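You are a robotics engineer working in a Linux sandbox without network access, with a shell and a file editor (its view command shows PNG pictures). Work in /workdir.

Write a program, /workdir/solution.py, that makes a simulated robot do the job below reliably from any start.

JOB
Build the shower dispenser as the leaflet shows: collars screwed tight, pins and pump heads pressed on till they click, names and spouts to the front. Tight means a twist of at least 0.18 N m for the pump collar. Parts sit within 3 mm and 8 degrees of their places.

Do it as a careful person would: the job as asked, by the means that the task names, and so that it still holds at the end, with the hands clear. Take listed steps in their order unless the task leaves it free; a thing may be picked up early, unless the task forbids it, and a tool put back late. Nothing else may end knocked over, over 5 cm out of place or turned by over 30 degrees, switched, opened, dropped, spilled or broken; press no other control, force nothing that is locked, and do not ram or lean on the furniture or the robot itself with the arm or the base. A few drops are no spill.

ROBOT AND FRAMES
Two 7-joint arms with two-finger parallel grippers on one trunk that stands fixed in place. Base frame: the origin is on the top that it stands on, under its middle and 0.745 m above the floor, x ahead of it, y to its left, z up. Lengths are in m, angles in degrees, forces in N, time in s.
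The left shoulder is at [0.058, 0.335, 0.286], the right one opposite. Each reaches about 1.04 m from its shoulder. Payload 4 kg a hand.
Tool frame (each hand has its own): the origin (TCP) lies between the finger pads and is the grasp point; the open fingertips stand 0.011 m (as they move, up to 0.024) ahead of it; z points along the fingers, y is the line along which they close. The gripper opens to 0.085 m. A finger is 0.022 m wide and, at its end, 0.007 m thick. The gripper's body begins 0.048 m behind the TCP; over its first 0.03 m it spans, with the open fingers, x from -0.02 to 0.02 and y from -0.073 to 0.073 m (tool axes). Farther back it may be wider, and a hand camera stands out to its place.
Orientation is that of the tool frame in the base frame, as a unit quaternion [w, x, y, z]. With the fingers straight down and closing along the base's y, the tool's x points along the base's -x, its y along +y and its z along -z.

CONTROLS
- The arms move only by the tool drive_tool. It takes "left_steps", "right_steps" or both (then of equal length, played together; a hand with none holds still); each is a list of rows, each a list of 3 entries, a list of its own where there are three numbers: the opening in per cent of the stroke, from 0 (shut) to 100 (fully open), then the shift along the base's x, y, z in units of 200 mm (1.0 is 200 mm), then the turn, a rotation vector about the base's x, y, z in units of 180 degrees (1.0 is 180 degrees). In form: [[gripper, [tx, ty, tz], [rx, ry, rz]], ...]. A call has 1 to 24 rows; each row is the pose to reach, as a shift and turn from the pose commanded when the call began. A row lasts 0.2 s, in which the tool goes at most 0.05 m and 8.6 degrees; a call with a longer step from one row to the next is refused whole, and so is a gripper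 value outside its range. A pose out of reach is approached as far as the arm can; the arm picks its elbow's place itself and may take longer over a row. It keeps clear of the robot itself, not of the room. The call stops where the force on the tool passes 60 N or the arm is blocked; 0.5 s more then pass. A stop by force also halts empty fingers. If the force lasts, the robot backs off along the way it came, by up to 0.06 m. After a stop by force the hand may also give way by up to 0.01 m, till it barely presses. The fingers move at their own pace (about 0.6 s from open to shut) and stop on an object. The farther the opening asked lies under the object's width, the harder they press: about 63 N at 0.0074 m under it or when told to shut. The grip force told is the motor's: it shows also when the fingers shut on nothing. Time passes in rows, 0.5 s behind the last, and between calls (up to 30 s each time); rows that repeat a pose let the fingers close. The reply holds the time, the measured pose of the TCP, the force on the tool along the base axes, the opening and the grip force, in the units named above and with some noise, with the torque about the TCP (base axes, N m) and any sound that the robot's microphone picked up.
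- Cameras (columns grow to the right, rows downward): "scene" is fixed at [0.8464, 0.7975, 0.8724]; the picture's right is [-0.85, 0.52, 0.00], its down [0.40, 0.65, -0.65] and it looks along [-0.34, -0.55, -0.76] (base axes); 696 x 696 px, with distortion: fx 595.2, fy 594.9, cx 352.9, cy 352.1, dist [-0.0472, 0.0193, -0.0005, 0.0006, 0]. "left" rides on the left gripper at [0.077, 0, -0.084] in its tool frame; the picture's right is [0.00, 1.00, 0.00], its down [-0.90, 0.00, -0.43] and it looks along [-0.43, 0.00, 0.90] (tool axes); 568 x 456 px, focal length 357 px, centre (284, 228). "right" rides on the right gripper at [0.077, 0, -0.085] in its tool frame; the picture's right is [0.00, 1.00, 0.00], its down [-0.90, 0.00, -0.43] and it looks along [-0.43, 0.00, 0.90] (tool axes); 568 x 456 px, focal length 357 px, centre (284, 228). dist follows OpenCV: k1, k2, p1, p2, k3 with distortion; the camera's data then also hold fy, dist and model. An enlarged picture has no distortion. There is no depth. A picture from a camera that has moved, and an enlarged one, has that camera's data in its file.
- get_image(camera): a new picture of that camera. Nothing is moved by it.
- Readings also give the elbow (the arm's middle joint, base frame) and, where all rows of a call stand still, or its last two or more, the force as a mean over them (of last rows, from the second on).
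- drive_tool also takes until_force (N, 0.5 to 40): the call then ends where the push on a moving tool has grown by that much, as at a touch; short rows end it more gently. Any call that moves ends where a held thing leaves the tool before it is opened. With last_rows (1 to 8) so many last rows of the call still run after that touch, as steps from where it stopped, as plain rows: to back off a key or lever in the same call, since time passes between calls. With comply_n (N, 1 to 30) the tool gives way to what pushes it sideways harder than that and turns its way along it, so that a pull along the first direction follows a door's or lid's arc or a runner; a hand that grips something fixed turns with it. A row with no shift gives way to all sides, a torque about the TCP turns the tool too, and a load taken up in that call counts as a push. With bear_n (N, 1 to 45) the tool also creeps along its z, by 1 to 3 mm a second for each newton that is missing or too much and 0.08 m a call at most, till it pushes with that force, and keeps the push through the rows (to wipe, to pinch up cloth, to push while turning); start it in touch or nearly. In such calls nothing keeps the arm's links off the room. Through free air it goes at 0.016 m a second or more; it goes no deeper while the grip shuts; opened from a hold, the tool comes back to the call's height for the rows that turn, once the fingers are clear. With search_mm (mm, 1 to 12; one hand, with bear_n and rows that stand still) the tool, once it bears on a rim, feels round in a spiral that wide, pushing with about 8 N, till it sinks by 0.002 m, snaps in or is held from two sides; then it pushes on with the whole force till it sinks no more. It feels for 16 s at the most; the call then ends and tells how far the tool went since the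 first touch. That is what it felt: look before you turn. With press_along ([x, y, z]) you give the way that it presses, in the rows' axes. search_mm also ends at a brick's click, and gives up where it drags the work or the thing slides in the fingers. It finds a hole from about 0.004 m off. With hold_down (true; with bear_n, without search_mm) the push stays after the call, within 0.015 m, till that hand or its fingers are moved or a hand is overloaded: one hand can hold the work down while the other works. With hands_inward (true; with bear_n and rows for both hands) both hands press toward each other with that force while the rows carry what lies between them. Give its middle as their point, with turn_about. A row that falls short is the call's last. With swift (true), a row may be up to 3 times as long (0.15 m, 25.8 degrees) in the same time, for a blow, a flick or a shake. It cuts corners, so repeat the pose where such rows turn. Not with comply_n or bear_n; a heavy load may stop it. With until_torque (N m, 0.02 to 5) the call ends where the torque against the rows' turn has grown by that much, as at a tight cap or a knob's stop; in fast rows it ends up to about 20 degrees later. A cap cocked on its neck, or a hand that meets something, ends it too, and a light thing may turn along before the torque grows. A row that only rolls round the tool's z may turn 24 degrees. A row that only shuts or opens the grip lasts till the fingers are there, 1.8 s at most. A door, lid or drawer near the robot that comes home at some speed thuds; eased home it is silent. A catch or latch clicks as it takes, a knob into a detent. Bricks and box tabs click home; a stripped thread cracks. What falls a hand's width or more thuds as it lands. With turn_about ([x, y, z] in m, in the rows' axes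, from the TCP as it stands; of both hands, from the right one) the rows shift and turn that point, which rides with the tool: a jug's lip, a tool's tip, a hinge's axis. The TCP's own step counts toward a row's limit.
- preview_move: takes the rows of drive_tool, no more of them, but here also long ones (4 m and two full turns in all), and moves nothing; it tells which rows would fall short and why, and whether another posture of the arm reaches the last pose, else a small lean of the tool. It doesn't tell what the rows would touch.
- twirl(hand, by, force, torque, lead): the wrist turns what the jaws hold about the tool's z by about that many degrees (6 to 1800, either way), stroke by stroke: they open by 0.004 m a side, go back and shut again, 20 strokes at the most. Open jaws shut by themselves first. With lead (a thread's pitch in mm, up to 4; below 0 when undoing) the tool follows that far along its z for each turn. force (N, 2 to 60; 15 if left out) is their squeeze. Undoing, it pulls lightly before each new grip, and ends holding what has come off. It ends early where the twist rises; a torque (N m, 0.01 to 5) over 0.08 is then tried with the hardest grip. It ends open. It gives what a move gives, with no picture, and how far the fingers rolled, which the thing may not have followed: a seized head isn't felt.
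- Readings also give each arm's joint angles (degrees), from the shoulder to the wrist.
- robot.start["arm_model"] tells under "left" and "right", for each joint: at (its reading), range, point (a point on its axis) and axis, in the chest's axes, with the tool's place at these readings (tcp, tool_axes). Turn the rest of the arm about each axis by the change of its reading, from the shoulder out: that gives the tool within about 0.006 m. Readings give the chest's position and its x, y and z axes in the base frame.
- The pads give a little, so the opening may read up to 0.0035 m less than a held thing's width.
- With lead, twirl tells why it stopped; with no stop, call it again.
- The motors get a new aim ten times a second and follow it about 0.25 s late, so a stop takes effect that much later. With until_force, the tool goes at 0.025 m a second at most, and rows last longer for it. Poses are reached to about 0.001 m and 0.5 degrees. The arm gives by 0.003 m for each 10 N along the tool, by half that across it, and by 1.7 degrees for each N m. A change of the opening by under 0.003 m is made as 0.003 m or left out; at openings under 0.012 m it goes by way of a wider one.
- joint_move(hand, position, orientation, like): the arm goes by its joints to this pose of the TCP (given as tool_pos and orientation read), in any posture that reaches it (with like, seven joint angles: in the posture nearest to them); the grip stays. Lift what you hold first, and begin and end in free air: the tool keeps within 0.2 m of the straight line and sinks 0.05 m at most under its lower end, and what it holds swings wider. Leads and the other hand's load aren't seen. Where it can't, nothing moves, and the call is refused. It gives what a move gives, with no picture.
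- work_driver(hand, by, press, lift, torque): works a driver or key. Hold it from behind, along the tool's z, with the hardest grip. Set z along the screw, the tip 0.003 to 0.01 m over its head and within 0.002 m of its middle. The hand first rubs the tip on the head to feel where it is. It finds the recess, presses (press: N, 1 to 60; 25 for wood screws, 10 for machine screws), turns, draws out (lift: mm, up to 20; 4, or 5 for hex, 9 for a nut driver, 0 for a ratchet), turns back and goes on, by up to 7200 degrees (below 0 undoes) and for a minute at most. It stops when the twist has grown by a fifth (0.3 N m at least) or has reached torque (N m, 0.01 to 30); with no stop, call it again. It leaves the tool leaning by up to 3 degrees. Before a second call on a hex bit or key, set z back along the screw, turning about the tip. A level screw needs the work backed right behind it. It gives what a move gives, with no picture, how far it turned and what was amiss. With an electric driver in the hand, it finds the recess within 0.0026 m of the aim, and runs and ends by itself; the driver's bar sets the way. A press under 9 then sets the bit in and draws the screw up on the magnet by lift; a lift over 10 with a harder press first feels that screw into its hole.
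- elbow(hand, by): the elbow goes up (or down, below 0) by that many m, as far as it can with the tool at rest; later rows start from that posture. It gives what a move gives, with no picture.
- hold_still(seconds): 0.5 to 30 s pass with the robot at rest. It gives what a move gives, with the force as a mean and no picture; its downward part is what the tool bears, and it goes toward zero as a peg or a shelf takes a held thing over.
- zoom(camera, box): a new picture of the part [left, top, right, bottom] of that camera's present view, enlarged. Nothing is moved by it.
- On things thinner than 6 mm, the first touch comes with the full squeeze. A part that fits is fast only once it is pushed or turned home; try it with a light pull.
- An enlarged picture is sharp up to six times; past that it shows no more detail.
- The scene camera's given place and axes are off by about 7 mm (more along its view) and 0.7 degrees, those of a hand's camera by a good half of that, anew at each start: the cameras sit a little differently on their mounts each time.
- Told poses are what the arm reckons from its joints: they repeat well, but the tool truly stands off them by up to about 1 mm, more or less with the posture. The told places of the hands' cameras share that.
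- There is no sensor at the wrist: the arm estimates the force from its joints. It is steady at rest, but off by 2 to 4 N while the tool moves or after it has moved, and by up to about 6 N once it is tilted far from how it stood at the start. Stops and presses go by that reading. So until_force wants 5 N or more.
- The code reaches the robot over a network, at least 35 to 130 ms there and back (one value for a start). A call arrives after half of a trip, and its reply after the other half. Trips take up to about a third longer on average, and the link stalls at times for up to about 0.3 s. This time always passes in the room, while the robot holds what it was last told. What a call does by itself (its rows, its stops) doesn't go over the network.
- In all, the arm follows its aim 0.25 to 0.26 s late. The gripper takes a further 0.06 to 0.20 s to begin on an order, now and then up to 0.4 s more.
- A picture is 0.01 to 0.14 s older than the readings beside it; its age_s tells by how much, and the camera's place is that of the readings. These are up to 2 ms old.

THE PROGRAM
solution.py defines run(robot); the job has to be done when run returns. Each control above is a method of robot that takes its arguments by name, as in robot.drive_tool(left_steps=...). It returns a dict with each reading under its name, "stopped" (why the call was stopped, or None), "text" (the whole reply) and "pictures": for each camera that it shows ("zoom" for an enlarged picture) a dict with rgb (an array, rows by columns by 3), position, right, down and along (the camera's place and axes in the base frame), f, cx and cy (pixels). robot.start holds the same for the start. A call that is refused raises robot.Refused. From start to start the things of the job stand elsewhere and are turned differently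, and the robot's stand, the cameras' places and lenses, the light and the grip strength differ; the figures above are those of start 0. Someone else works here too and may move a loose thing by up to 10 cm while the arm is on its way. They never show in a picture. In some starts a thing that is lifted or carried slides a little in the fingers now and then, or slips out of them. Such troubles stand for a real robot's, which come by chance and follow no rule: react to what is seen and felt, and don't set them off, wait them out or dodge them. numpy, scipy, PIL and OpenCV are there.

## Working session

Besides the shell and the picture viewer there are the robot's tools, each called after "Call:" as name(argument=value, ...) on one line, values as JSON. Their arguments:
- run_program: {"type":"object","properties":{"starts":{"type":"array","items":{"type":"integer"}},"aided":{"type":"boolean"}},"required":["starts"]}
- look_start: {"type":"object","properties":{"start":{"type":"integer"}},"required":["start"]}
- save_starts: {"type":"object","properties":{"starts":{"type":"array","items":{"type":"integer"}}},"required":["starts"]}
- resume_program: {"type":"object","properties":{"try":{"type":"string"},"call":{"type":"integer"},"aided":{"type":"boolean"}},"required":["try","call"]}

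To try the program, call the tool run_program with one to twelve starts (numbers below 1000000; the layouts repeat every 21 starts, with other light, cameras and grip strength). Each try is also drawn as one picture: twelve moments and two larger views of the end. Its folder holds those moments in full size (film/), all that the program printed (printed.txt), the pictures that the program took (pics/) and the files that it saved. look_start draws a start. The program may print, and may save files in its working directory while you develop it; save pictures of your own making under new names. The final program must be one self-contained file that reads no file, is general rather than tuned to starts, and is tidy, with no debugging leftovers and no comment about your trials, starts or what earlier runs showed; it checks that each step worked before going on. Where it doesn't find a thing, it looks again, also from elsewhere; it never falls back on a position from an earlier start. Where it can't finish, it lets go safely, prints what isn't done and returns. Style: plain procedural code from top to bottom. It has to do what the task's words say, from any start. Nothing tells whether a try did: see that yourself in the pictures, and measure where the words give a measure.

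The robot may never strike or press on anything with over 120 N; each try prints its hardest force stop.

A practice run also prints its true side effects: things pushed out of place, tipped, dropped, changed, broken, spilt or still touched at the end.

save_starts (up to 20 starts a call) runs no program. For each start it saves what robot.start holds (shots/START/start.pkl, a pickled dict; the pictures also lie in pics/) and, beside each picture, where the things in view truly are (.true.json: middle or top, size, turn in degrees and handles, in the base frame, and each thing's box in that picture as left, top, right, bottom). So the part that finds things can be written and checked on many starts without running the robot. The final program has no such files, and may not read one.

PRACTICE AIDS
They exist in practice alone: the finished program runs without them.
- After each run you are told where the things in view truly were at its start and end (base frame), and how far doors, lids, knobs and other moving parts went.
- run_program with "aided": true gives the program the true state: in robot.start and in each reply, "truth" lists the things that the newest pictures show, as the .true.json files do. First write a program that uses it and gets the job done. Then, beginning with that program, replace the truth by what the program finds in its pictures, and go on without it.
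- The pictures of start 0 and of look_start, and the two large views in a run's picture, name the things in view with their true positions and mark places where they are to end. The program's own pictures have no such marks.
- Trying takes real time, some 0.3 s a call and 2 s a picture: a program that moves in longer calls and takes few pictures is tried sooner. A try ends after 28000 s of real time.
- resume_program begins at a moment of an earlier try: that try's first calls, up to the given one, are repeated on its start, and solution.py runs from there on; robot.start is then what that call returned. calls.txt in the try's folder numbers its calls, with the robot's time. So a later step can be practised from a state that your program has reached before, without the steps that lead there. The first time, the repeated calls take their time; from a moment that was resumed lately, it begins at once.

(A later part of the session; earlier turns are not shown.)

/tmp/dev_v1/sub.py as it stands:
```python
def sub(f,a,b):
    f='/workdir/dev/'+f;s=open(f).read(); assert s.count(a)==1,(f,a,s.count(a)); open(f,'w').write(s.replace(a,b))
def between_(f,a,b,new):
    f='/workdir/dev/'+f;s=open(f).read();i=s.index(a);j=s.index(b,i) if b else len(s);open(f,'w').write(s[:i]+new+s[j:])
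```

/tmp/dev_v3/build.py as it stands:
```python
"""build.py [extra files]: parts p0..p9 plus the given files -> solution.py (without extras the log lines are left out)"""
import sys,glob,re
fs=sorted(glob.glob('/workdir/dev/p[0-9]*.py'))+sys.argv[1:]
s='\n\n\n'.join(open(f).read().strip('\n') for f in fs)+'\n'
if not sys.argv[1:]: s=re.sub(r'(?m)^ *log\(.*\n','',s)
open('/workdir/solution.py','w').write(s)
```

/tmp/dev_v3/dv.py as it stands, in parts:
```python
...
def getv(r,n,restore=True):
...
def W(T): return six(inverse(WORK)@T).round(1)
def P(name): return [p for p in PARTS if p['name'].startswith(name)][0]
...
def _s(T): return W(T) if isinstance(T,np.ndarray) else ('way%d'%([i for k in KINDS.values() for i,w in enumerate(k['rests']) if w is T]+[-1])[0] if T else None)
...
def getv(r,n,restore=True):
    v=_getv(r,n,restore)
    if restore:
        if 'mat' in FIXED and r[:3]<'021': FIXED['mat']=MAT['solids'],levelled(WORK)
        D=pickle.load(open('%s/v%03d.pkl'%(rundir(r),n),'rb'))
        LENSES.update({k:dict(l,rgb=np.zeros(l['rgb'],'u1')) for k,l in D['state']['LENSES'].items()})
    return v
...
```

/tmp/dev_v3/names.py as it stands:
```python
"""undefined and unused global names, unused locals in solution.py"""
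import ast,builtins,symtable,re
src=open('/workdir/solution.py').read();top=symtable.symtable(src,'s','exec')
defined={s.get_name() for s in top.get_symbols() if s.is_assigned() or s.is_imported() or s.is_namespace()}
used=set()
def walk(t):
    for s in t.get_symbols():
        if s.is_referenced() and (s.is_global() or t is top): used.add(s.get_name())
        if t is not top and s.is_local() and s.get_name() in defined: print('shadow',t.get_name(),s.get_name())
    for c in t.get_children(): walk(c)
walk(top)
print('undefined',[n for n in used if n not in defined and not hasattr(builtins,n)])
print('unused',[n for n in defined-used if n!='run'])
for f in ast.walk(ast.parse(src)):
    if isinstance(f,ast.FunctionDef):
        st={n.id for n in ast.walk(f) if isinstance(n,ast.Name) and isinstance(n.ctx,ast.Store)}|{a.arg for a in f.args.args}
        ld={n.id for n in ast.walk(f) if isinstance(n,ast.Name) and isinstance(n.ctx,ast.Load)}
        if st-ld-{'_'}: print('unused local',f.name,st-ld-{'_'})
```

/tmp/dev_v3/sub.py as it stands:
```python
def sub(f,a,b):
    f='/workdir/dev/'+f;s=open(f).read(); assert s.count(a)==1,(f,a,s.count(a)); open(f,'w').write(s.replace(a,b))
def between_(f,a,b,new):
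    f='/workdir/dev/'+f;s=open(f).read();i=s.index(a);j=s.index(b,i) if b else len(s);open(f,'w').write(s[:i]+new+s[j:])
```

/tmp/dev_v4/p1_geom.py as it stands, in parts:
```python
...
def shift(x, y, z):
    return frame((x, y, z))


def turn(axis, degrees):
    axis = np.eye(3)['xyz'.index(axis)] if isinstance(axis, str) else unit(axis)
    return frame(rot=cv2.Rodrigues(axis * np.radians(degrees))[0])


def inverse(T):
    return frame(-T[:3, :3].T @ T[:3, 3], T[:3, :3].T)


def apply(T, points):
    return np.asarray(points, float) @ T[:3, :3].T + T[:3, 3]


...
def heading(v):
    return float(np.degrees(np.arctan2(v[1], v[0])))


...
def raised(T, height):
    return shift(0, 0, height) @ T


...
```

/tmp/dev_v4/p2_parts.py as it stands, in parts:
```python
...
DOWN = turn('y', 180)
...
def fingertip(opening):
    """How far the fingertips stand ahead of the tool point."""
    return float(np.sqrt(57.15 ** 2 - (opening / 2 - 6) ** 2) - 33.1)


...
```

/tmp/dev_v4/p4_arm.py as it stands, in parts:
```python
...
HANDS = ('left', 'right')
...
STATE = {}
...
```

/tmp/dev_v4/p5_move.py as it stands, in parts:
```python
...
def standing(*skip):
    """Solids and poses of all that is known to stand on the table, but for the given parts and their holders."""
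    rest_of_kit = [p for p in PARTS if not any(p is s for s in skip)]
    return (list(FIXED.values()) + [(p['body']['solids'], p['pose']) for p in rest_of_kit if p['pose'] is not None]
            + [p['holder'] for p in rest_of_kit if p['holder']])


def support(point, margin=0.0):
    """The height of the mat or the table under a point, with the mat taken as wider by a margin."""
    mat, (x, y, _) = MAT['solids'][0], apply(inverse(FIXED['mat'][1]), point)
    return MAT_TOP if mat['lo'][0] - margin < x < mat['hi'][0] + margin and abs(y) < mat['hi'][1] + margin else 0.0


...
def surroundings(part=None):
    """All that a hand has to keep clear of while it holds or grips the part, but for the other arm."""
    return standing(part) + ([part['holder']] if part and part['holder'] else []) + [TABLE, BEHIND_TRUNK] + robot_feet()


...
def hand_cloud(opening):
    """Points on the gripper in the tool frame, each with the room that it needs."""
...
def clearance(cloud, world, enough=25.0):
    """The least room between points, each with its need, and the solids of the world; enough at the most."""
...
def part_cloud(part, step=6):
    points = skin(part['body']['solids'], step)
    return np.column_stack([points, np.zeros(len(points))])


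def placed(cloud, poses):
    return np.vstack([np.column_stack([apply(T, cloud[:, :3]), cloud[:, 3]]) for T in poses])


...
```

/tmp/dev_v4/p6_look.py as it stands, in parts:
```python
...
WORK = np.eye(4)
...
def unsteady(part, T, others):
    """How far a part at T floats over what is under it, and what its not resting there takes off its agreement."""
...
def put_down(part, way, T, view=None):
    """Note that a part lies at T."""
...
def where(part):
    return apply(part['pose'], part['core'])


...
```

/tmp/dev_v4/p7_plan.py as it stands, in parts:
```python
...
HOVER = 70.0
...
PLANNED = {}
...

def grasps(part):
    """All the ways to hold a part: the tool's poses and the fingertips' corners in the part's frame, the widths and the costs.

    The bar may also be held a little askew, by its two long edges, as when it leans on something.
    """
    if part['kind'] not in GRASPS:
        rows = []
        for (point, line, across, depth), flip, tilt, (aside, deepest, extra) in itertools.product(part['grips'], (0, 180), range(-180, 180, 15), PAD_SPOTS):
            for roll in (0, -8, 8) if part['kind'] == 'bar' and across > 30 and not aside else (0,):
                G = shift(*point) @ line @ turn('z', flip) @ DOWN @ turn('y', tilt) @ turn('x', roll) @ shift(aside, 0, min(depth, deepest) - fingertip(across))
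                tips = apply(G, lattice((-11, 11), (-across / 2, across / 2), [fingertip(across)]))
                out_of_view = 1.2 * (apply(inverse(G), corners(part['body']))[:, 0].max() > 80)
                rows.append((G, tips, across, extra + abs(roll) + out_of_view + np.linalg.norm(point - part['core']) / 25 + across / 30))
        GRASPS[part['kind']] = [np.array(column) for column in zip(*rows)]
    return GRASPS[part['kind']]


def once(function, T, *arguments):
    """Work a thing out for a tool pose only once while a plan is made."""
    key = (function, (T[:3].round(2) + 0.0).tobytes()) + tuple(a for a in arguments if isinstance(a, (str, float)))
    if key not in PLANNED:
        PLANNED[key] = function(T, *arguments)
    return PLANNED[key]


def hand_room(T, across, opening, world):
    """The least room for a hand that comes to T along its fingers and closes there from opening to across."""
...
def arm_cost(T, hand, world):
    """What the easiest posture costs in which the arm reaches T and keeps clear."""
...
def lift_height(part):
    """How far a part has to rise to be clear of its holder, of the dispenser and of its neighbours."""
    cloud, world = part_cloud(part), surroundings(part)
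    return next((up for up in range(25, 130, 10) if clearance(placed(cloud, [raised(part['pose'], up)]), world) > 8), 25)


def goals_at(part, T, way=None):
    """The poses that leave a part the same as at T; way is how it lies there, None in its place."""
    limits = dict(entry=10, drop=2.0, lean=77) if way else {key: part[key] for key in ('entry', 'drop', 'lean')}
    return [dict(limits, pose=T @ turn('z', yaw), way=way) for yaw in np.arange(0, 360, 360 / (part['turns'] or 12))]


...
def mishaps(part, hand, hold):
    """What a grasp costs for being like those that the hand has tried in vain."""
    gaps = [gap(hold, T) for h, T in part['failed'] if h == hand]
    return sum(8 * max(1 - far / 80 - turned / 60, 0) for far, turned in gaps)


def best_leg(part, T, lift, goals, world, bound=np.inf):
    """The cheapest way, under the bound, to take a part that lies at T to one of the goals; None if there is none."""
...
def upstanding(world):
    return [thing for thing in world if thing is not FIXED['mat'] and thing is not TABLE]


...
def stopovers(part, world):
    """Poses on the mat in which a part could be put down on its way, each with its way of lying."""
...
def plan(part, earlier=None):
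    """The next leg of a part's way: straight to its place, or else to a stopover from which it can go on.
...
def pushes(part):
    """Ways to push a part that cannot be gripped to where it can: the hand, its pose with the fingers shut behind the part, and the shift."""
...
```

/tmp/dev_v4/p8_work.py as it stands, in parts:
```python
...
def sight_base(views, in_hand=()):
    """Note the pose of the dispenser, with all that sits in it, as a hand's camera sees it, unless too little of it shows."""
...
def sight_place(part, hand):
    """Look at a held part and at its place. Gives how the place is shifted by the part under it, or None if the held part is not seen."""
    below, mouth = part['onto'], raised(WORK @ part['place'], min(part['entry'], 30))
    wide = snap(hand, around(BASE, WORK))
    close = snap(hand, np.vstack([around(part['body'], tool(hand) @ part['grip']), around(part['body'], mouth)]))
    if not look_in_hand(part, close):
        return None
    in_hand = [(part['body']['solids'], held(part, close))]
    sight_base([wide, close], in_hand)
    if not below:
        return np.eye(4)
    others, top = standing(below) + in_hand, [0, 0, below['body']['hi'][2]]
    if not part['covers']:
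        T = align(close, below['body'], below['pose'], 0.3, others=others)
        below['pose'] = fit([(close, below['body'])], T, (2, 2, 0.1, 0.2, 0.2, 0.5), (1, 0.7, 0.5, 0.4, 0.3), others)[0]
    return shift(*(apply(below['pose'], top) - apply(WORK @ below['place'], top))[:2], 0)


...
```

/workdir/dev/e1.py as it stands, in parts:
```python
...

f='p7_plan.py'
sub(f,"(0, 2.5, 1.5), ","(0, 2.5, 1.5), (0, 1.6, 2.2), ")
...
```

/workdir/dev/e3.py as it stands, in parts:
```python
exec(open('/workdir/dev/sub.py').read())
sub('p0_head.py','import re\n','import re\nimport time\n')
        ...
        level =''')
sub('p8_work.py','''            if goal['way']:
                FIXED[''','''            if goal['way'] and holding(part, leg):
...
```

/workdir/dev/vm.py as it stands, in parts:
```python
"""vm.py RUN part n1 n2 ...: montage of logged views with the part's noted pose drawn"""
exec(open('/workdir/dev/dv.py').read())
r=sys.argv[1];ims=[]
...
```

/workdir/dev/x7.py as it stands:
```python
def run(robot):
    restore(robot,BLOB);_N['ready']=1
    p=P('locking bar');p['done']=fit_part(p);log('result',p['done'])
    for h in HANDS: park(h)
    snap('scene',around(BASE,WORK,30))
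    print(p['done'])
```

```bash
cd /workdir; cat > /tmp/e11.py <<'EOF'
exec(open('/workdir/dev/sub.py').read())
old=open('/tmp/dev_v3/p7_plan.py').read()
between_('p7_plan.py','def grasps','def once',old[old.index('def grasps'):old.index('def once')])
sub('p8_work.py',"""    sight_base([wide, close], in_hand)
""","""    if part['kind'] != 'bar':  # the bar hides too much of the base
        sight_base([wide, close], in_hand)
""")
EOF
python /tmp/e11.py; sed -n 10,26p dev/p7_plan.py; cat > /tmp/t8.py <<'EOF'
exec(open('/workdir/dev/dv.py').read())
import sys
def show(p):
    STATE['give_up']=1e9
    print('pose',W(p['pose']),_s(p['rest']))
    t=time.time();l=plan(p)
    print('plan',l and (l['hand'],'%.1f'%l['cost'],l['opening'],W(p['pose']@l['G']),W(l['goal']['pose']@l['G']),bool(l['goal']['way'])),'%.1fs'%(time.time()-t))
    t=time.time()
    if not l:
      for h,T,M in itertools.islice(pushes(p),3): print('push',h,W(T),(WORK[:3,:3].T@M[:3,3]).round(1),'%.1fs'%(time.time()-t))
    print('pushes %.1fs'%(time.time()-t))
for r,n,name in (('032_start80',322,'locking bar'),('032_start80',315,'locking bar'),('032_start80',290,'locking bar'),):
    print('=====',r,n)
    getv(r,n);p=P(name);p['failed']=[]
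    put_down(p,p['rest'],p['pose'])
    show(p)
EOF
timeout 550 python /tmp/t8.py
```

```text
def grasps(part):
    """All the ways to hold a part: the tool's poses and the fingertips' corners in the part's frame, the widths and the costs."""
    if part['kind'] not in GRASPS:
        rows = []
        for (point, line, across, depth), flip, tilt, (aside, deepest, extra) in itertools.product(part['grips'], (0, 180), range(-180, 180, 15), PAD_SPOTS):
            G = shift(*point) @ line @ turn('z', flip) @ DOWN @ turn('y', tilt) @ shift(aside, 0, min(depth, deepest) - fingertip(across))
            tips = apply(G, lattice((-11, 11), (-across / 2, across / 2), [fingertip(across)]))
            out_of_view = 1.2 * (apply(inverse(G), corners(part['body']))[:, 0].max() > 80)
            rows.append((G, tips, across, extra + out_of_view + np.linalg.norm(point - part['core']) / 25 + across / 30))
        GRASPS[part['kind']] = [np.array(column) for column in zip(*rows)]
    return GRASPS[part['kind']]


def once(function, T, *arguments):
    """Work a thing out for a tool pose only once while a plan is made."""
===== 032_start80 322
pose [123.7  -1.    5.6  -0.1 -19.    0. ] way-1
plan None 1.0s
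pushes 6.8s
===== 032_start80 315
pose [123.9  -2.6   4.5   0.2 -18.7  -0. ] way-1
plan None 0.3s
pushes 2.7s
===== 032_start80 290
pose [123.6  -1.4   6.6  -0.4 -19.6   0.1] way-1
plan None 2.0s
pushes 14.3s
```

```bash
cd /workdir; cat > /tmp/e12.py <<'EOF'
exec(open('/workdir/dev/sub.py').read())
between_('p7_plan.py','def pushes',None,'''def pushes(part):
    """Ways to push a part that cannot be gripped to where it can, or off what it leans on.

    Gives the hand, its pose with the fingers shut 4 mm behind the part, and the shift.
    """
    PLANNED.clear()
    world, pose, core = surroundings(part), part['pose'], where(part)
    choices = goals_at(part, WORK @ part['place']), [goal for T, way in stopovers(part, world) for goal in goals_at(part, T, way)]
    if any(best_leg(part, pose, lift_height(part), goals, world) for goals in choices):
        return
    cloud, things = placed(part_cloud(part, 4), [pose]), upstanding(world)
    for far, bearing in itertools.product((10, 15, 30, 55, 90), range(0, 360, 15)):
        facing = shift(core[0], core[1], 0) @ turn('z', bearing + heading(WORK[:, 0]))
        moves = [shift(*k * facing[:3, 0]) for k in np.linspace(0, far, far // 6 + 2)]
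        topples = part['rest'] is part['anyhow'] and unsteady(part, moves[-1] @ pose, standing(part) + [part['holder']] * bool(part['holder']))[1] > 0.1
        if far < 30 and not topples or clearance(placed(cloud, moves), things) < min(clearance(cloud, things), 0) - 1:
            continue
        ahead = apply(inverse(facing), cloud[:, :3])
        ahead = ahead[np.abs(ahead[:, 1]) < 7]
        moves.append(shift(*(far + 4) * facing[:3, 0]))
        for z, flip in itertools.product(np.arange(support(core, 20) + 1.2, ahead[:, 2].max() - 2.5, 4)[:5], (0, 180)):
            T = facing @ shift(ahead[ahead[:, 2] > z, 0].min() - 15, 0, z + fingertip(0)) @ turn('z', flip) @ DOWN
            if hand_room(T, 0, 0, world + [(part['body']['solids'], pose)]) > 0.5 and clearance(placed(hand_cloud(0), [M @ T for M in moves]), world) > 0.5:
                cost, hand = min((mishaps(part, h, T) + max(arm_cost(U, h, world) for U in (raised(T, HOVER), T, moves[-1] @ T)), h) for h in HANDS)
                if cost < 7:
                    if topples or any(best_leg(part, shift(*0.8 * far * facing[:3, 0]) @ pose, 25, goals, world) for goals in choices):
                        yield hand, T, moves[-1]
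                    break
''')
EOF
python /tmp/e12.py; sed -i "s/('032_start80',290,'locking bar'),)/('032_start80',290,'locking bar'),('022_start16',129,'locking bar'),('020_start5',226,'locking bar'))/" /tmp/t8.py;  timeout 550 python /tmp/t8.py
```

```text
===== 032_start80 322
pose [123.7  -1.    5.6  -0.1 -19.    0. ] way-1
plan None 0.9s
pushes 7.6s
===== 032_start80 315
pose [123.9  -2.6   4.5   0.2 -18.7  -0. ] way-1
plan None 0.3s
pushes 3.9s
===== 032_start80 290
pose [123.6  -1.4   6.6  -0.4 -19.6   0.1] way-1
plan None 2.0s
pushes 14.1s
===== 022_start16 129
pose [112.   -0.1   3.3  -0.9 -11.8 179.7] way-1
plan None 0.8s
push left [ 112.6 -127.2   24.6  180.     0.1  -90. ] [-0.  34.   0.1] 1.9s
push left [ 112.6 -127.2   24.6  180.     0.1  -90. ] [-0.  59.   0.1] 4.0s
push left [ 112.6 -127.2   24.6  180.     0.1  -90. ] [ 0.  94.   0.2] 6.4s
pushes 6.4s
===== 020_start5 226
pose [116.8  -0.5  -0.5   0.1  -0.1 179.5] way1
plan None 2.0s
push left [ 116.8 -127.4   24.4  180.    -0.1  -90. ] [-0.  59.  -0.1] 11.3s
push left [ 116.8  126.5   24.  -180.     0.1   90. ] [ -0.  -59.    0.1] 12.7s
push left [ 116.8 -127.4   24.4  180.    -0.1  -90. ] [-0.  94.  -0.1] 13.6s
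pushes 13.6s
```

```bash
cd /workdir; cat > /tmp/t9.py <<'EOF'
exec(open('/workdir/dev/dv.py').read())
for n in (322,315,290):
    getv('032_start80',n);part=P('locking bar');part['failed']=[]
    world, pose, core = surroundings(part), part['pose'], where(part)
    cloud, things = placed(part_cloud(part, 4), [pose]), upstanding(world)
    for far in (10,15):
        facing = shift(core[0], core[1], 0) @ turn('z', 180 + heading(WORK[:, 0]))
        moves = [shift(*k * facing[:3, 0]) for k in np.linspace(0, far, far // 6 + 2)]
        print(n,far,unsteady(part, moves[-1] @ pose, standing(part) + [part['holder']]),clearance(placed(cloud, moves), things),clearance(cloud, things))
        ahead = apply(inverse(facing), cloud[:, :3]);ahead = ahead[np.abs(ahead[:, 1]) < 7]
        for z in np.arange(support(core, 20) + 1.2, ahead[:, 2].max() - 2.5, 4)[:5]:
            T = facing @ shift(ahead[ahead[:, 2] > z, 0].min() - 15, 0, z + fingertip(0)) @ DOWN
            print('   ',W(T),hand_room(T, 0, 0, world + [(part['body']['solids'], pose)]),clearance(placed(hand_cloud(0), [M @ T for M in moves]), world))
EOF
python /tmp/t9.py
```

```text
322 10 (np.float64(-0.6241375810716256), np.float64(0.03503427355293904)) -0.1749669200085009 0.012415041792223747
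    [ 155.6   -1.    25.  -179.9   -0.1   -0. ] 1.199999989270438 1.199999989270438
    [ 155.6   -1.    29.  -179.9   -0.1   -0. ] 4.0560810550930375 5.199999989270438
    [ 155.6   -1.    33.  -179.9   -0.1   -0. ] 4.164977967869275 9.199999989270438
    [ 154.6   -1.    37.  -179.9   -0.1   -0. ] 3.4800856695418148 13.199999989328724
322 15 (np.float64(-2.863005839729956), np.float64(0.03503427355293904)) -2.863005839729956 0.012415041792223747
    [ 155.6   -1.    25.  -179.9   -0.1   -0. ] 1.199999989270438 1.199999989270438
    [ 155.6   -1.    29.  -179.9   -0.1   -0. ] 4.0560810550930375 5.199999989270438
    [ 155.6   -1.    33.  -179.9   -0.1   -0. ] 4.164977967869275 9.199999989270438
    [ 154.6   -1.    37.  -179.9   -0.1   -0. ] 3.4800856695418148 13.199999989328724
315 10 (np.float64(-1.4514837381531969), np.float64(0.03382274202060419)) -1.3047825819768057 -1.3047825819768057
    [ 155.8   -2.7   25.  -179.9   -0.1   -0. ] 1.1999999890111308 1.1999999890111308
    [ 155.8   -2.7   29.  -179.9   -0.1   -0. ] 4.283764328515396 5.199999989011133
    [ 155.8   -2.7   33.  -179.9   -0.1   -0. ] 4.108917837683786 9.199999989011133
    [ 153.9   -2.7   37.  -179.9   -0.1   -0. ] 2.977401529170244 13.199999989126283
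315 15 (np.float64(-3.964840153377631), np.float64(0.03382274202060419)) -3.9611155967724283 -1.3047825819768057
    [ 155.8   -2.7   25.  -179.9   -0.1   -0. ] 1.1999999890111308 1.1999999890111308
    [ 155.8   -2.7   29.  -179.9   -0.1   -0. ] 4.283764328515396 5.199999989011133
    [ 155.8   -2.7   33.  -179.9   -0.1   -0. ] 4.108917837683786 9.199999989011133
    [ 153.9   -2.7   37.  -179.9   -0.1   -0. ] 2.977401529170244 13.199999989126283
290 10 (np.float64(-0.28043853845169586), np.float64(0.037076364944171776)) -0.25938618868508456 0.7756183988718135
    [ 155.5   -1.4   25.  -179.9   -0.1   -0. ] 1.1999999892153337 1.1999999892153337
    [ 155.5   -1.4   29.  -179.9   -0.1   -0. ] 4.026270099008436 5.1999999892153355
    [ 155.5   -1.4   33.  -179.9   -0.1   -0. ] 3.998573166114282 9.199999989215335
    [ 154.5   -1.4   37.  -179.9   -0.1   -0. ] 3.0812247032267246 13.19999998927537
290 15 (np.float64(-2.5401939163346388), np.float64(0.037076364944171776)) -3.9955195464681115 0.7756183988718135
    [ 155.5   -1.4   25.  -179.9   -0.1   -0. ] 1.1999999892153337 1.1999999892153337
    [ 155.5   -1.4   29.  -179.9   -0.1   -0. ] 4.026270099008436 5.1999999892153355
    [ 155.5   -1.4   33.  -179.9   -0.1   -0. ] 3.998573166114282 9.199999989215335
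    [ 154.5   -1.4   37.  -179.9   -0.1   -0. ] 3.0812247032267246 13.19999998927537
```

```bash
cd /workdir; python - <<'EOF'
exec(open('/workdir/dev/sub.py').read())
sub('p7_plan.py',"""        topples = part['rest'] is part['anyhow'] and unsteady(part, moves[-1] @ pose, standing(part) + [part['holder']] * bool(part['holder']))[1] > 0.1
""","""        topples = part['rest'] is part['anyhow'] and unsteady(part, moves[-1] @ pose, world)[1] > 0
""")
EOF
timeout 550 python /tmp/t8.py; python dev/build.py dev/x0.py dev/xs.py dev/x7.py
```

```text
===== 032_start80 322
pose [123.7  -1.    5.6  -0.1 -19.    0. ] way-1
plan None 1.0s
push left [ 156.9  -10.2   25.  -179.9   -0.1  -15. ] [-13.5   3.6  -0. ] 1.0s
push left [ 155.6   -1.    25.  -179.9   -0.1   -0. ] [-14.   0.  -0.] 1.0s
push left [ 156.9    8.2   25.  -179.9   -0.1   15. ] [-13.5  -3.6  -0. ] 1.0s
pushes 1.0s
===== 032_start80 315
pose [123.9  -2.6   4.5   0.2 -18.7  -0. ] way-1
plan None 0.3s
push left [ 157.1  -11.8   25.  -179.9   -0.1  -15. ] [-13.5   3.6  -0. ] 0.3s
push left [ 155.8   -2.7   25.  -179.9   -0.1   -0. ] [-14.   0.  -0.] 0.4s
push left [ 157.1    6.5   25.  -179.9   -0.1   15. ] [-13.5  -3.6  -0. ] 0.4s
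pushes 0.4s
===== 032_start80 290
pose [123.6  -1.4   6.6  -0.4 -19.6   0.1] way-1
plan None 2.0s
push left [ 155.9  -20.7   25.  -179.9   -0.   -30. ] [-12.1   7.   -0. ] 2.0s
push left [ 156.8  -10.6   25.  -179.9   -0.1  -15. ] [-13.5   3.6  -0. ] 2.1s
push left [ 155.5   -1.4   25.  -179.9   -0.1   -0. ] [-14.   0.  -0.] 2.1s
pushes 2.1s
===== 022_start16 129
pose [112.   -0.1   3.3  -0.9 -11.8 179.7] way-1
plan None 0.7s
push left [ 112.6 -127.2   24.6  180.     0.1  -90. ] [-0.  34.   0.1] 1.7s
push left [ 112.6 -127.2   24.6  180.     0.1  -90. ] [-0.  59.   0.1] 3.6s
push left [ 112.6 -127.2   24.6  180.     0.1  -90. ] [ 0.  94.   0.2] 5.7s
pushes 5.7s
===== 020_start5 226
pose [116.8  -0.5  -0.5   0.1  -0.1 179.5] way1
plan None 1.8s
push left [ 116.8 -127.4   24.4  180.    -0.1  -90. ] [-0.  59.  -0.1] 11.0s
push left [ 116.8  126.5   24.  -180.     0.1   90. ] [ -0.  -59.    0.1] 12.3s
push left [ 116.8 -127.4   24.4  180.    -0.1  -90. ] [-0.  94.  -0.1] 13.3s
pushes 13.3s
```

Call:
resume_program(try="032_start80", call=761, aided=true)

```text
start 80: the program ran to its end; ended at 1598 s after 172 calls; force stops 0; side effects: none; picture: runs/035_start80/film.png
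truly, at the start (base frame, m): refill bottle middle [0.45, -0.047, 0.064], turned 90.0 degrees; name plate middle [0.655, -0.129, 0.027], turned 90.0 degrees; dosing pump middle [0.45, 0.385, 0.078], turned 90.0 degrees; refill bottle middle [0.434, -0.16, 0.064], turned 161.0 degrees; name plate middle [0.655, 0.035, 0.027], turned 90.0 degrees; dosing pump middle [0.45, 0.467, 0.078], turned 90.0 degrees; refill bottle middle [0.45, 0.035, 0.064], turned 90.0 degrees; name plate middle [0.655, -0.047, 0.027], turned 90.0 degrees; dosing pump middle [0.45, 0.549, 0.078], turned 90.0 degrees; locking bar middle [0.64, 0.21, 0.025], turned 90.0 degrees; drip trough middle [0.532, -0.121, 0.02], turned 89.0 degrees; drip grid middle [0.592, -0.05, 0.023], turned 90.0 degrees; pump collar middle [0.515, 0.385, 0.022], turned 90.0 degrees; pump head middle [0.594, 0.385, 0.021], turned 90.0 degrees; pump collar middle [0.507, 0.453, 0.022], turned 1.0 degrees; pump head middle [0.594, 0.467, 0.021], turned 90.0 degrees
truly, at the end (base frame, m): refill bottle middle [0.484, 0.147, 0.07], turned 90.0 degrees; name plate middle [0.514, 0.147, 0.039], turned 89.0 degrees; dosing pump middle [0.45, 0.385, 0.078], turned 90.0 degrees; refill bottle middle [0.484, 0.21, 0.07], turned -180.0 degrees; name plate middle [0.515, 0.21, 0.039], turned 89.0 degrees; dosing pump middle [0.45, 0.467, 0.078], turned 90.0 degrees; refill bottle middle [0.484, 0.271, 0.07], turned 90.0 degrees; name plate middle [0.514, 0.272, 0.039], turned 89.0 degrees; dosing pump middle [0.45, 0.549, 0.078], turned 90.0 degrees; locking bar middle [0.484, 0.209, 0.104], turned 90.0 degrees; drip trough middle [0.545, 0.209, 0.026], turned -90.0 degrees; drip grid middle [0.545, 0.208, 0.032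], turned 90.0 degrees; pump collar middle [0.515, 0.385, 0.022], turned 90.0 degrees; pump head middle [0.594, 0.385, 0.021], turned 90.0 degrees; pump collar middle [0.507, 0.453, 0.022], turned 1.0 degrees; pump head middle [0.594, 0.467, 0.021], turned 90.0 degrees
True
```

```bash
cd /workdir; grep -v "snap\|recognise\|travel\|TRUTH\|seek" runs/035_start80/log.txt | cut -c1-190
```

```text
 761 1271.4  ===== locking bar
 761 1271.4  plan locking bar None cpu2.4
 765 1279.4  look_from [606.74 207.76  21.4 ] 220 0 locking bar -> left cpu0.2
 767 1280.5   inspected 0.6579374788688028 way-1 W[124.9  -2.6   5.1   0.7 -12.3  -0.3]
 771 1284.7   examined 0.5429182641896702 0.6380776426998489 way-1 W[ 123.    -1.     8.7 -179.9   10.6 -179.9]
 778 1306.2  inspect locking bar left -> True cpu56.6
 779 1306.2  plan locking bar ('left', '8.8', 46.0, 'W[ 119.7  -41.5   26.9 -169.4   -0.1  -89.9]', 'W[   0.   -40.5  113.5 -180.     0.   -90. ]', '0.0', False) cpu0.4
 785 1350.2   inspected 0.8113178169224566 way-1 W[ 123.7   -1.2    6.8    1.    15.1 -180. ]
 789 1353.5   examined 0.8564227519995726 0.8861517806536652 way-1 W[ 123.2   -1.7   11.4 -176.6    9.5    0.6]
 789 1353.5  inspect locking bar left -> True cpu12.8
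 791 1367.0  plan locking bar None cpu2.1
 795 1375.4  look_from [606.98 207.66  21.67] 220 3 locking bar -> left cpu0.2
 797 1376.4   inspected 0.542513624685141 way-1 W[ 123.3   -3.     5.    -1.9    4.5 -179.9]
 801 1380.0   examined 0.6892541158905352 0.769707915238975 way-1 W[ 122.8   -2.8   10.8 -178.2   -5.1    0. ]
 803 1403.2  inspect locking bar left -> True cpu22.6
 804 1403.2  plan locking bar ('left', '4.7', 46.0, 'W[ 121.3   -3.3   27.  -174.9    1.8  -89.8]', 'W[   0.    -0.   111.3 -180.     0.   -90. ]', '0.0', False) cpu0.1
 810 1410.3   inspected 0.7834500547713685 way-1 W[123.3   0.1   5.8  -1.2 -10.7   0.1]
 814 1413.7   examined 0.8843380512010579 0.8843380512010579 way-1 W[123.5  -1.1   6.   -0.3 -17.8   0.1]
 814 1413.7  inspect locking bar left -> True cpu2.6
 816 1417.0  plan locking bar None cpu1.8
 823 1434.5  MOVED drive_tool locking bar [123.  -1.   9.] -> [113.  -0.   3.] tilt 19 0 yaw 90.0 90.0 in tool [5. 1. 7.] dist 38
 832 1445.0  find locking bar -> True cpu4.8
 832 1445.0  plan locking bar ('left', '5.7', 42.0, 'W[ 116.7   -2.6   32.3 -179.9    0.1  -90. ]', 'W[   0.    -0.   111.3 -180.     0.   -90. ]', '0.0', False) cpu0.5
 838 1459.5   inspected 0.5642817080418726 way0 W[114.1  -8.9   9.9   0.   -0.1   0. ]
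 842 1462.8   examined 0.5881699529328196 0.9379865607853467 way1 W[112.9  -0.3  -0.5   0.1  -0.1  -0.3]
 842 1462.8  inspect locking bar left -> True cpu2.9
 844 1466.5  plan locking bar None cpu1.5
 848 1474.1  look_from [597.   208.79  14.48] 220 0 locking bar -> left cpu0.2
 850 1475.2   inspected 0.8746032611584562 way1 W[114.2  -0.   -0.3   0.1  -0.1  -0.1]
 854 1478.5   examined 0.9370621751734063 0.9514857574148344 way1 W[113.   -0.4   0.2  -0.   -0.2  -0.1]
 854 1478.5  inspect locking bar left -> True cpu3.4
 856 1482.6  plan locking bar None cpu1.7
 859 1488.5  look_from [597.62 208.96  14.97] 220 3 locking bar -> left cpu0.2
 861 1489.5   inspected 0.9806793460603888 way1 W[113.   -0.2  -0.   -0.2  -0.1  -0. ]
 865 1492.8   examined 0.9502561457498825 0.9502561457498825 way1 W[112.9  -0.3  -0.3  -0.3  -0.2  -0.1]
 865 1492.8  inspect locking bar left -> True cpu3.0
 867 1496.7  plan locking bar None cpu1.4
 877 1527.7  MOVED drive_tool locking bar [113.  -0.   3.] -> [113. -56.   3.] tilt 0 0 yaw 90.0 90.0 in tool [ 3.  0. -1.] dist 126
 885 1538.4  find locking bar -> True cpu4.2
 885 1538.4  plan locking bar ('left', '5.4', 42.0, 'W[ 117.3  -58.4   32.2 -179.8    0.1  -89.8]', 'W[   0.    -0.   111.3 -180.     0.   -90. ]', '0.0', False) cpu0.4
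 891 1551.7   inspected 0.6025510035730347 way0 W[114.7 -64.8   9.8   0.   -0.2   0.1]
 895 1554.9   examined 0.5940666157040683 0.9362233189963093 way1 W[113.3 -55.9  -0.5   0.1  -0.1   0. ]
 895 1554.9  inspect locking bar left -> True cpu2.7
 897 1558.5  plan locking bar ('left', '8.4', 52.0, 'W[ 113.3 -140.9   23.5 -179.9    0.1  -90. ]', 'W[   0.   -85.   113.2 -180.     0.   -90. ]', '0.0', False) cpu0.3
 901 1562.3   inspected 0.9236087116226243 way1 W[113.1 -55.2  -0.4   0.1  -0.1   0.1]
 905 1565.5   examined 0.8960969130280618 0.9047887032256061 way1 W[113.2 -55.4   0.    0.1  -0.1  -0. ]
 905 1565.5  inspect locking bar left -> True cpu2.6
 907 1569.0  plan locking bar ('left', '8.4', 52.0, 'W[ 113.2 -140.3   23.7 -179.9    0.2  -90. ]', 'W[   0.   -85.   113.2 -180.     0.   -90. ]', '0.0', False) cpu0.5
 910 1572.7   last look 0.9111180236835774 0.4860335195530726 (0.36768256814055, 0.14986110618642584)
 914 1577.9  take locking bar leg -> True cpu0.1
 919 1581.8   look_in_hand locking bar left -> True cpu0.0
 919 1581.8   choose_goal locking bar leg True -> True cpu0.0
 921 1585.8   short -0.05669138694096887
 924 1589.2  put locking bar leg -> True cpu0.2
 930 1592.4  base [ 0.3  0.  -0.1 -0.  -0.1  0.1]
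 930 1592.4  measured W[ 0.1 -0.2 88.8 -0.2 -0.5 -0.1] 0.9626664371847289
 930 1592.4  done locking bar W[ 0.1 -0.2 88.8 -0.2 -0.5 -0.1]
 930 1592.4  result True
```

```bash
cd /workdir; python dev/build.py; python dev/names.py | tail -3; wc solution.py; cat dev/p1_geom.py dev/p3_fit.py
```

```text
shadow roll_to k
undefined []
unused []
  2286  15878 115495 solution.py
# ---------------------------------------------------------------- frames

def first(row):
    return row[0]


def unit(v):
    v = np.asarray(v, float)
    return v / np.maximum(np.linalg.norm(v, axis=-1, keepdims=True), 1e-12)


def frame(p=(0, 0, 0), rot=None):
    T = np.eye(4)
    T[:3, 3] = p
    if rot is not None:
        T[:3, :3] = rot
    return T


def shift(x, y, z):
    return frame((x, y, z))


def turn(axis, degrees):
    axis = np.eye(3)['xyz'.index(axis)] if isinstance(axis, str) else unit(axis)
    return frame(rot=cv2.Rodrigues(axis * np.radians(degrees))[0])


def inverse(T):
    return frame(-T[:3, :3].T @ T[:3, 3], T[:3, :3].T)


def apply(T, points):
    return np.asarray(points, float) @ T[:3, :3].T + T[:3, 3]


def rotvec(rot):
    return Rotation.from_matrix(rot[:3, :3]).as_rotvec()


def angle(a, b):
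    return float(np.degrees(np.arccos(np.clip(unit(a) @ unit(b), -1, 1))))


def heading(v):
    return float(np.degrees(np.arctan2(v[1], v[0])))


def wrap(degrees):
    return (degrees + 180) % 360 - 180


def nudge(T, twist):
    """Shift T and turn it about its own origin; both are given in the outer frame."""
    return frame(T[:3, 3] + twist[:3], cv2.Rodrigues(np.asarray(twist[3:6], float))[0] @ T[:3, :3])


def between(A, B, share):
    return nudge(A, share * np.r_[B[:3, 3] - A[:3, 3], rotvec(B[:3, :3] @ A[:3, :3].T)])


def raised(T, height):
    return shift(0, 0, height) @ T


def gap(A, B):
    """Distance in mm and angle in degrees between two frames."""
    return float(np.linalg.norm(A[:3, 3] - B[:3, 3])), float(np.degrees(np.linalg.norm(rotvec(A[:3, :3] @ B[:3, :3].T))))


# ---------------------------------------------------------------- solids

def box(x0, x1, y0, y1, z0, z1, fillet=0.0, cut=False, edges=True):
    lo, hi = np.minimum([x0, y0, z0], [x1, y1, z1]), np.maximum([x0, y0, z0], [x1, y1, z1])
    return dict(round=False, lo=lo.astype(float), hi=hi.astype(float), fillet=fillet, cut=cut, edges=edges)


def rod(r, z0, z1, x=0.0, y=0.0, fillet=0.0, cut=False, edges=True):
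    return dict(box(x - r, x + r, y - r, y + r, z0, z1, fillet, cut, edges), round=True)


HULLS = {}


def bounds(solids):
    """The box round a list of solids."""
    if id(solids) not in HULLS:
        whole = [s for s in solids if not s['cut']]
        lo, hi = np.min([s['lo'] for s in whole], 0), np.max([s['hi'] for s in whole], 0)
        HULLS[id(solids)] = dict(box(lo[0], hi[0], lo[1], hi[1], lo[2], hi[2]), of=solids)
    return HULLS[id(solids)]


def lattice(*steps):
    return np.array(list(itertools.product(*steps)), float)


CUBE = lattice((0, 1), (0, 1), (0, 1))


def corners(solid, margin=0.0):
    return solid['lo'] - margin + CUBE * (solid['hi'] - solid['lo'] + 2 * margin)


def depth_in(solid, points):
    """How deep the points lie in a solid (below zero: outside)."""
    half = (solid['hi'] - solid['lo']) / 2
    d = np.abs(points - (solid['hi'] + solid['lo']) / 2)
    if solid['round']:
        q = np.stack([np.hypot(d[..., 0], d[..., 1]) - half[0], d[..., 2] - half[2]], -1)
    else:
        q = d - half
    return -np.linalg.norm(np.maximum(q, 0), axis=-1) - np.minimum(q.max(-1), 0)


def filled(solids, points):
    inside = np.zeros(len(points), bool)
    for s in solids:
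        hit = depth_in(s, points) > 0
        inside = inside & ~hit if s['cut'] else inside | hit
    return inside


def ray_span(solid, origin, rays, margin):
    """Where the rays origin + t * ray enter and leave a solid that is shrunk by margin."""
    lo, hi = solid['lo'] + margin, solid['hi'] - margin
    safe = np.where(np.abs(rays) < 1e-9, 1e-9, rays)
    a, b = (lo - origin) / safe, (hi - origin) / safe
    near, far = np.minimum(a, b), np.maximum(a, b)
    if not solid['round']:
        return near.max(1), far.min(1)
    o, d = origin[:2] - (lo[:2] + hi[:2]) / 2, safe[:, :2]
    dd, od = (d * d).sum(1), d @ o
    root = od ** 2 - dd * (o @ o - ((hi[0] - lo[0]) / 2) ** 2)
    reach = np.sqrt(np.maximum(root, 0))
    enter, leave = np.maximum((-od - reach) / dd, near[:, 2]), np.minimum((-od + reach) / dd, far[:, 2])
    return enter, np.where(root > 0, leave, enter - 1)


def hidden(solids, eye, points, margin=0.25):
    """Which points the solids hide from the eye; all in the solids' frame."""
    rays = points - eye
    cuts = [ray_span(s, eye, rays, -abs(margin)) for s in solids if s['cut']]
    out = np.zeros(len(points), bool)
    for s in solids:
        if not s['cut']:
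            enter, leave = ray_span(s, eye, rays, margin + (0.42 * s['fillet'] if margin > 0 else 0))
            leave = np.minimum(leave, 1)
            for a, b in cuts + cuts[::-1]:
                enter = np.where((a <= enter) & (b > enter), b, enter)
            out |= (enter < leave) & (leave > 0)
    return out


def shape(solids, step=2.0, keep=None):
    """Solids with samples of their edges: place, tangent, the normals of both faces, and radius."""
    rows, eye = [], np.eye(3)

    def add(points, tangent, n1, n2, radius, side=0):
        columns = [np.broadcast_to(v, points.shape) for v in (points, tangent, n1, n2)]
        rows.append(np.column_stack(columns + [np.full(len(points), radius), np.full(len(points), side)]))

    def spread(a, b):
        n = max(int((b - a) / step + 0.37), 1)
        return a + (b - a) * (np.arange(n) + 0.5) / n

    for s in solids:
        if not s['edges']:
            continue
        middle, half, f = (s['lo'] + s['hi']) / 2, (s['hi'] - s['lo']) / 2, s['fillet']
        sign = -1 if s['cut'] else 1
        if s['round']:
            phi = np.linspace(0, 2 * np.pi, max(int(6.3 * half[0] / step + 0.37), 16), endpoint=False)
            out = np.column_stack([np.cos(phi), np.sin(phi), 0 * phi])
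            for end in (-1, 1):
                add(middle + out * (half[0] - f) + eye[2] * end * (half[2] - f), np.cross(eye[2], out), out * sign, eye[2] * end, f)
                if not s['cut']:
                    add(middle + np.outer(spread(f - half[2], half[2] - f), eye[2]), eye[2], eye[0], eye[1], half[0], end)
            continue
        for k in range(3):
            i, j = (k + 1) % 3, (k + 2) % 3
            for a in (-1, 1):
                for b in (-1, 1):
                    corner = middle + eye[i] * a * (half[i] - f) + eye[j] * b * (half[j] - f)
                    flip = [sign if axis != 2 else 1 for axis in (i, j)]
                    add(corner + np.outer(spread(f - half[k], half[k] - f), eye[k]), eye[k], eye[i] * a * flip[0], eye[j] * b * flip[1], f)
    rows = np.vstack(rows)
    P, n1, n2, radius, side = rows[:, :3], rows[:, 6:9], rows[:, 9:12], rows[:, 12:13], rows[:, 13]
    corner = P + radius * (n1 + n2)
    quarters = [filled(solids, corner + 0.2 * (a * n1 + b * n2)) for a, b in ((-1, -1), (-1, 1), (1, -1), (1, 1))]
    real = (side != 0) | (quarters[0] & ~quarters[1] & ~quarters[2] & ~quarters[3])
    if keep is not None:
        real &= keep(P)
    rows = rows[real]
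    lo, hi = bounds(solids)['lo'], bounds(solids)['hi']
    return dict(solids=solids, P=rows[:, :3], T=rows[:, 3:6], n1=rows[:, 6:9], n2=rows[:, 9:12], radius=rows[:, 12], side=rows[:, 13],
                own=np.ones(len(rows), bool), lo=lo, hi=hi, core=(lo + hi) / 2)


def skin(solids, step):
    """Points all over the faces of the solids."""
    points = []
    for s in solids:
        if not s['cut']:
            half = (s['hi'] - s['lo']) / 2
            u = np.stack(np.meshgrid(*[np.linspace(-1, 1, int(2 * h / step) + 2) for h in half]), -1).reshape(-1, 3)
            u = u[np.abs(u).max(1) == 1]
            if s['round']:
                u[:, :2] = unit(u[:, :2]) * np.abs(u[:, :2]).max(1, keepdims=True)
            points.append(s['lo'] + half * (1 + u))
    return np.vstack(points)
# ---------------------------------------------------------------- fitting shapes to pictures

EYES = {}


def as_view(picture, name):
    u, _, vt = np.linalg.svd(np.column_stack([picture['right'], picture['down'], picture['along']]))
    rgb = np.asarray(picture['rgb'])
    return dict(name=name, told=frame(np.array(picture['position']) * 1000, u @ vt), f=picture['f'],
                centre=np.array([picture['cx'], picture['cy']]) - 0.5, rgb=rgb,
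                soft=cv2.GaussianBlur(np.sqrt(rgb.astype(np.float32) + 12) * 20, (0, 0), 0.8), blockers=[], like={}, mat=np.zeros((0, 2)), cast=0)


def camera(view):
    return view['told'] @ EYES.get(view['name'], np.eye(4))


def project(view, points):
    c = apply(inverse(camera(view)), points)
    return c[..., :2] / np.maximum(c[..., 2:], 1e-3) * view['f'] + view['centre']


def on_level(view, pixels, z):
    """Where the rays through these pixels meet the level z."""
    C = camera(view)
    flat = (np.asarray(pixels, float) - view['centre']) / view['f']
    rays = np.concatenate([flat, np.ones_like(flat[..., :1])], -1) @ C[:3, :3].T
    return C[:3, 3] + rays * (z - C[2, 3]) / np.minimum(rays[..., 2:], -1e-3)


def in_picture(view, pixels, border=2):
    h, w = view['rgb'].shape[:2]
    return (pixels[..., 0] > border) & (pixels[..., 0] < w - 1 - border) & (pixels[..., 1] > border) & (pixels[..., 1] < h - 1 - border)


def sample(image, pixels):
    flat = pixels.reshape(-1, 2).astype(np.float32)
    flat = np.vstack([flat, np.zeros((-len(flat) % 1000, 2), np.float32)]).reshape(-1, 1000, 2)
    values = cv2.remap(image, flat, None, cv2.INTER_LINEAR, borderMode=cv2.BORDER_REPLICATE)
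    return values.reshape((-1,) + image.shape[2:])[:pixels[..., 0].size].reshape(pixels.shape[:-1] + image.shape[2:])


def covered(view, points, others=(), margin=0.25):
    """Which points the fingers or the other shapes hide in this view."""
    eye, out = camera(view)[:3, 3], np.zeros(len(points), bool)
    for solids, T in list(view['blockers']) + list(others):
        back = inverse(T)
        origin, local = apply(back, eye), apply(back, points)
        near = hidden([bounds(solids)], origin, local, min(margin, 0))
        if near.any():
            out[near] |= hidden(solids, origin, local[near], margin)
    return out


def seen_edges(body, eye, every=1):
    """The edge samples that a shape turns to the eye: points, tangents, outward ways and outline flags, in its own frame."""
    P, tangent, n1, n2, radius, side = (body[k][::every] for k in ('P', 'T', 'n1', 'n2', 'radius', 'side'))
    toward = unit(eye - P)
    across = unit(np.cross(tangent, toward))
    face1, face2 = (n1 * toward).sum(1) > 0, (n2 * toward).sum(1) > 0
    outline = (face1 != face2) | (side != 0)
    across *= np.where(side != 0, side, np.sign((across * (n1 + n2)).sum(1)) + 0.0)[:, None]
    ok = (outline | (face1 & face2 & (radius < 0.9))) & (np.abs((tangent * toward).sum(1)) < 0.97)
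    points = P + radius[:, None] * np.where(outline[:, None], across, unit(n1 + n2))
    ok[ok] = ~hidden(body['solids'], eye, points[ok])
    return points[ok], tangent[ok], across[ok], (outline & body['own'][::every])[ok], np.flatnonzero(ok)


def edge_points(view, body, T, others=()):
    """The visible edge samples of a shape at pose T: points, pixels, outward picture normals and outline flags."""
    local, tangent, across, outline, index = seen_edges(body, apply(inverse(T), camera(view)[:3, 3]))
    X = apply(T, local)
    pixels = project(view, X)
    ok = in_picture(view, pixels, 3)
    ok[ok] = ~covered(view, X[ok], others)
    X, pixels = X[ok], pixels[ok]
    along = project(view, X + 0.1 * tangent[ok] @ T[:3, :3].T) - pixels
    normal = unit(np.column_stack([-along[:, 1], along[:, 0]]))
    outward = ((project(view, X + 0.1 * across[ok] @ T[:3, :3].T) - pixels) * normal).sum(1)
    return X, pixels, normal * np.where(outward < 0, -1, 1)[:, None], outline[ok], index[ok]


def find_edges(view, pixels, normal, reach):
    """Offset along each normal of the likeliest edge within reach pixels, and its strength."""
    steps = np.arange(-int(reach) - 3, int(reach) + 4)
    along = np.column_stack([-normal[:, 1], normal[:, 0]])
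    line = pixels[:, None] + steps[:, None] * normal[:, None]
    profile = sum(sample(view['soft'], line + k * along[:, None]) for k in (-1.5, 0, 1.5)) / 3
    slope = np.linalg.norm(profile[:, 2:] - profile[:, :-2], axis=2) / 2
    left, middle, right = slope[:, :-2], slope[:, 1:-1], slope[:, 2:]
    offset = steps[2:-2] + 0.5 * (left - right) / np.minimum(left - 2 * middle + right, -1e-6)
    worth = np.where((middle > left) & (middle >= right), middle ** 0.7 * np.exp(-np.minimum((offset / reach) ** 2, 20)), 0)
    best, rows = worth.argmax(1), np.arange(len(pixels))
    found = worth[rows, best] > 0
    return np.where(found, offset[rows, best], 0), np.where(found, middle[rows, best], 0)


def edge_rows(view, body, T, reach, others=()):
    """For each visible edge sample: its point, the way that it would move, how far (mm), and a weight."""
    X, pixels, normal, _, index = edge_points(view, body, T, others)
    if len(X) == 0:
        return X, X, np.zeros(0), np.zeros(0), index
    C = camera(view)
    local = apply(inverse(C), X)
    scale = view['f'] / local[:, 2]
    reach = max(reach * np.median(scale), 1.2)
    offset, strength = find_edges(view, pixels, normal, reach)
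    way = np.column_stack([normal, -(normal * local[:, :2]).sum(1) / local[:, 2]]) @ C[:3, :3].T
    weight = np.clip((strength - 1.5) / 6, 0, 1) / (1 + (offset / (0.4 * reach)) ** 2) ** 2
    return X, way, offset / scale, weight, index


def fit(pairs, T, spread=(5, 5, 5, 5, 5, 5), reaches=(3, 2, 1.2, 0.7, 0.4, 0.3), others=(), axes=None, prior=None):
    """Move shapes together till their edges lie on the edges in the views that they are paired with.

    spread tells how far it may be from prior along and about the given axes (mm, degrees).
    Gives the pose, the share of its visible edges that were found, and their number.
    """
    prior = T if prior is None else prior
    basis = np.kron(np.eye(2), np.eye(3) if axes is None else axes[:3, :3])
    sigma = np.maximum(np.r_[spread[:3], np.radians(spread[3:])], 1e-6)
    share, count = 0.0, 0
    for reach in reaches:
        X, way, error, weight, _ = (np.concatenate(c) for c in zip(*[edge_rows(v, body, T, reach, others) for v, body in pairs]))
        count = len(X)
        if count < 8:
            return T, 0.0, count
        J = np.column_stack([way, np.cross(X - T[:3, 3], way)]) @ basis
        off = np.r_[T[:3, 3] - prior[:3, 3], rotvec(T[:3, :3] @ prior[:3, :3].T)] @ basis
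        w = weight / (0.35 + 0.5 * reach) ** 2
        step = np.linalg.solve(J.T @ (J * w[:, None]) + np.diag(sigma ** -2), J.T @ (w * error) - off / sigma ** 2)
        T = nudge(T, basis @ step)
        share = float(np.mean(np.minimum(weight * 2.5, 1)))
    return T, share, count


def fair_shares(normal):
    """Weights under which the few edge samples that run one way count nearly as much as the many that run another."""
    return 1 / (((normal @ normal.T) ** 8).sum(1) + 0.1 * len(normal))


def scan(view, body, T, shifts, slack, others=()):
    """How well a shape's edges lie within slack mm of the view's edges, for each of many shifts from T."""
    X, _, normal, _, _ = edge_points(view, body, T, others)
    if len(X) < 10:
        return np.zeros(len(shifts))
    X, normal = X[::len(X) // 200 + 1], normal[::len(X) // 200 + 1]
    reach = round(max(slack * view['f'] / np.median(np.linalg.norm(X - camera(view)[:3, 3], axis=1)), 1))
    if reach not in view['like']:
        view['like'][reach] = cv2.GaussianBlur(view['soft'], (0, 0), reach / 2)
    image, at = view['like'][reach], project(view, X + shifts[:, None])
    across, along = (np.linalg.norm(sample(image, at + reach * way) - sample(image, at - reach * way), axis=2)
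                     for way in (normal, normal[:, ::-1] * [-1, 1]))
    lift = np.maximum(across - along - 2, 0)
    return np.average(lift / (lift + 12), 1, fair_shares(normal))


def align(view, body, T, step, yaws=(0,), others=()):
    """The best of the poses that lie up to six steps aside from T and are turned by one of yaws."""
    core, shifts = apply(T, body['core']), step * lattice(range(-6, 7), range(-6, 7), [0])
    turned = [shift(*core) @ turn('z', yaw) @ shift(*-core) @ T for yaw in yaws]
    scores = np.array([scan(view, body, U, shifts, step, others) for U in turned])
    row, column = np.unravel_index(scores.argmax(), scores.shape)
    return shift(*shifts[column]) @ turned[row]
```

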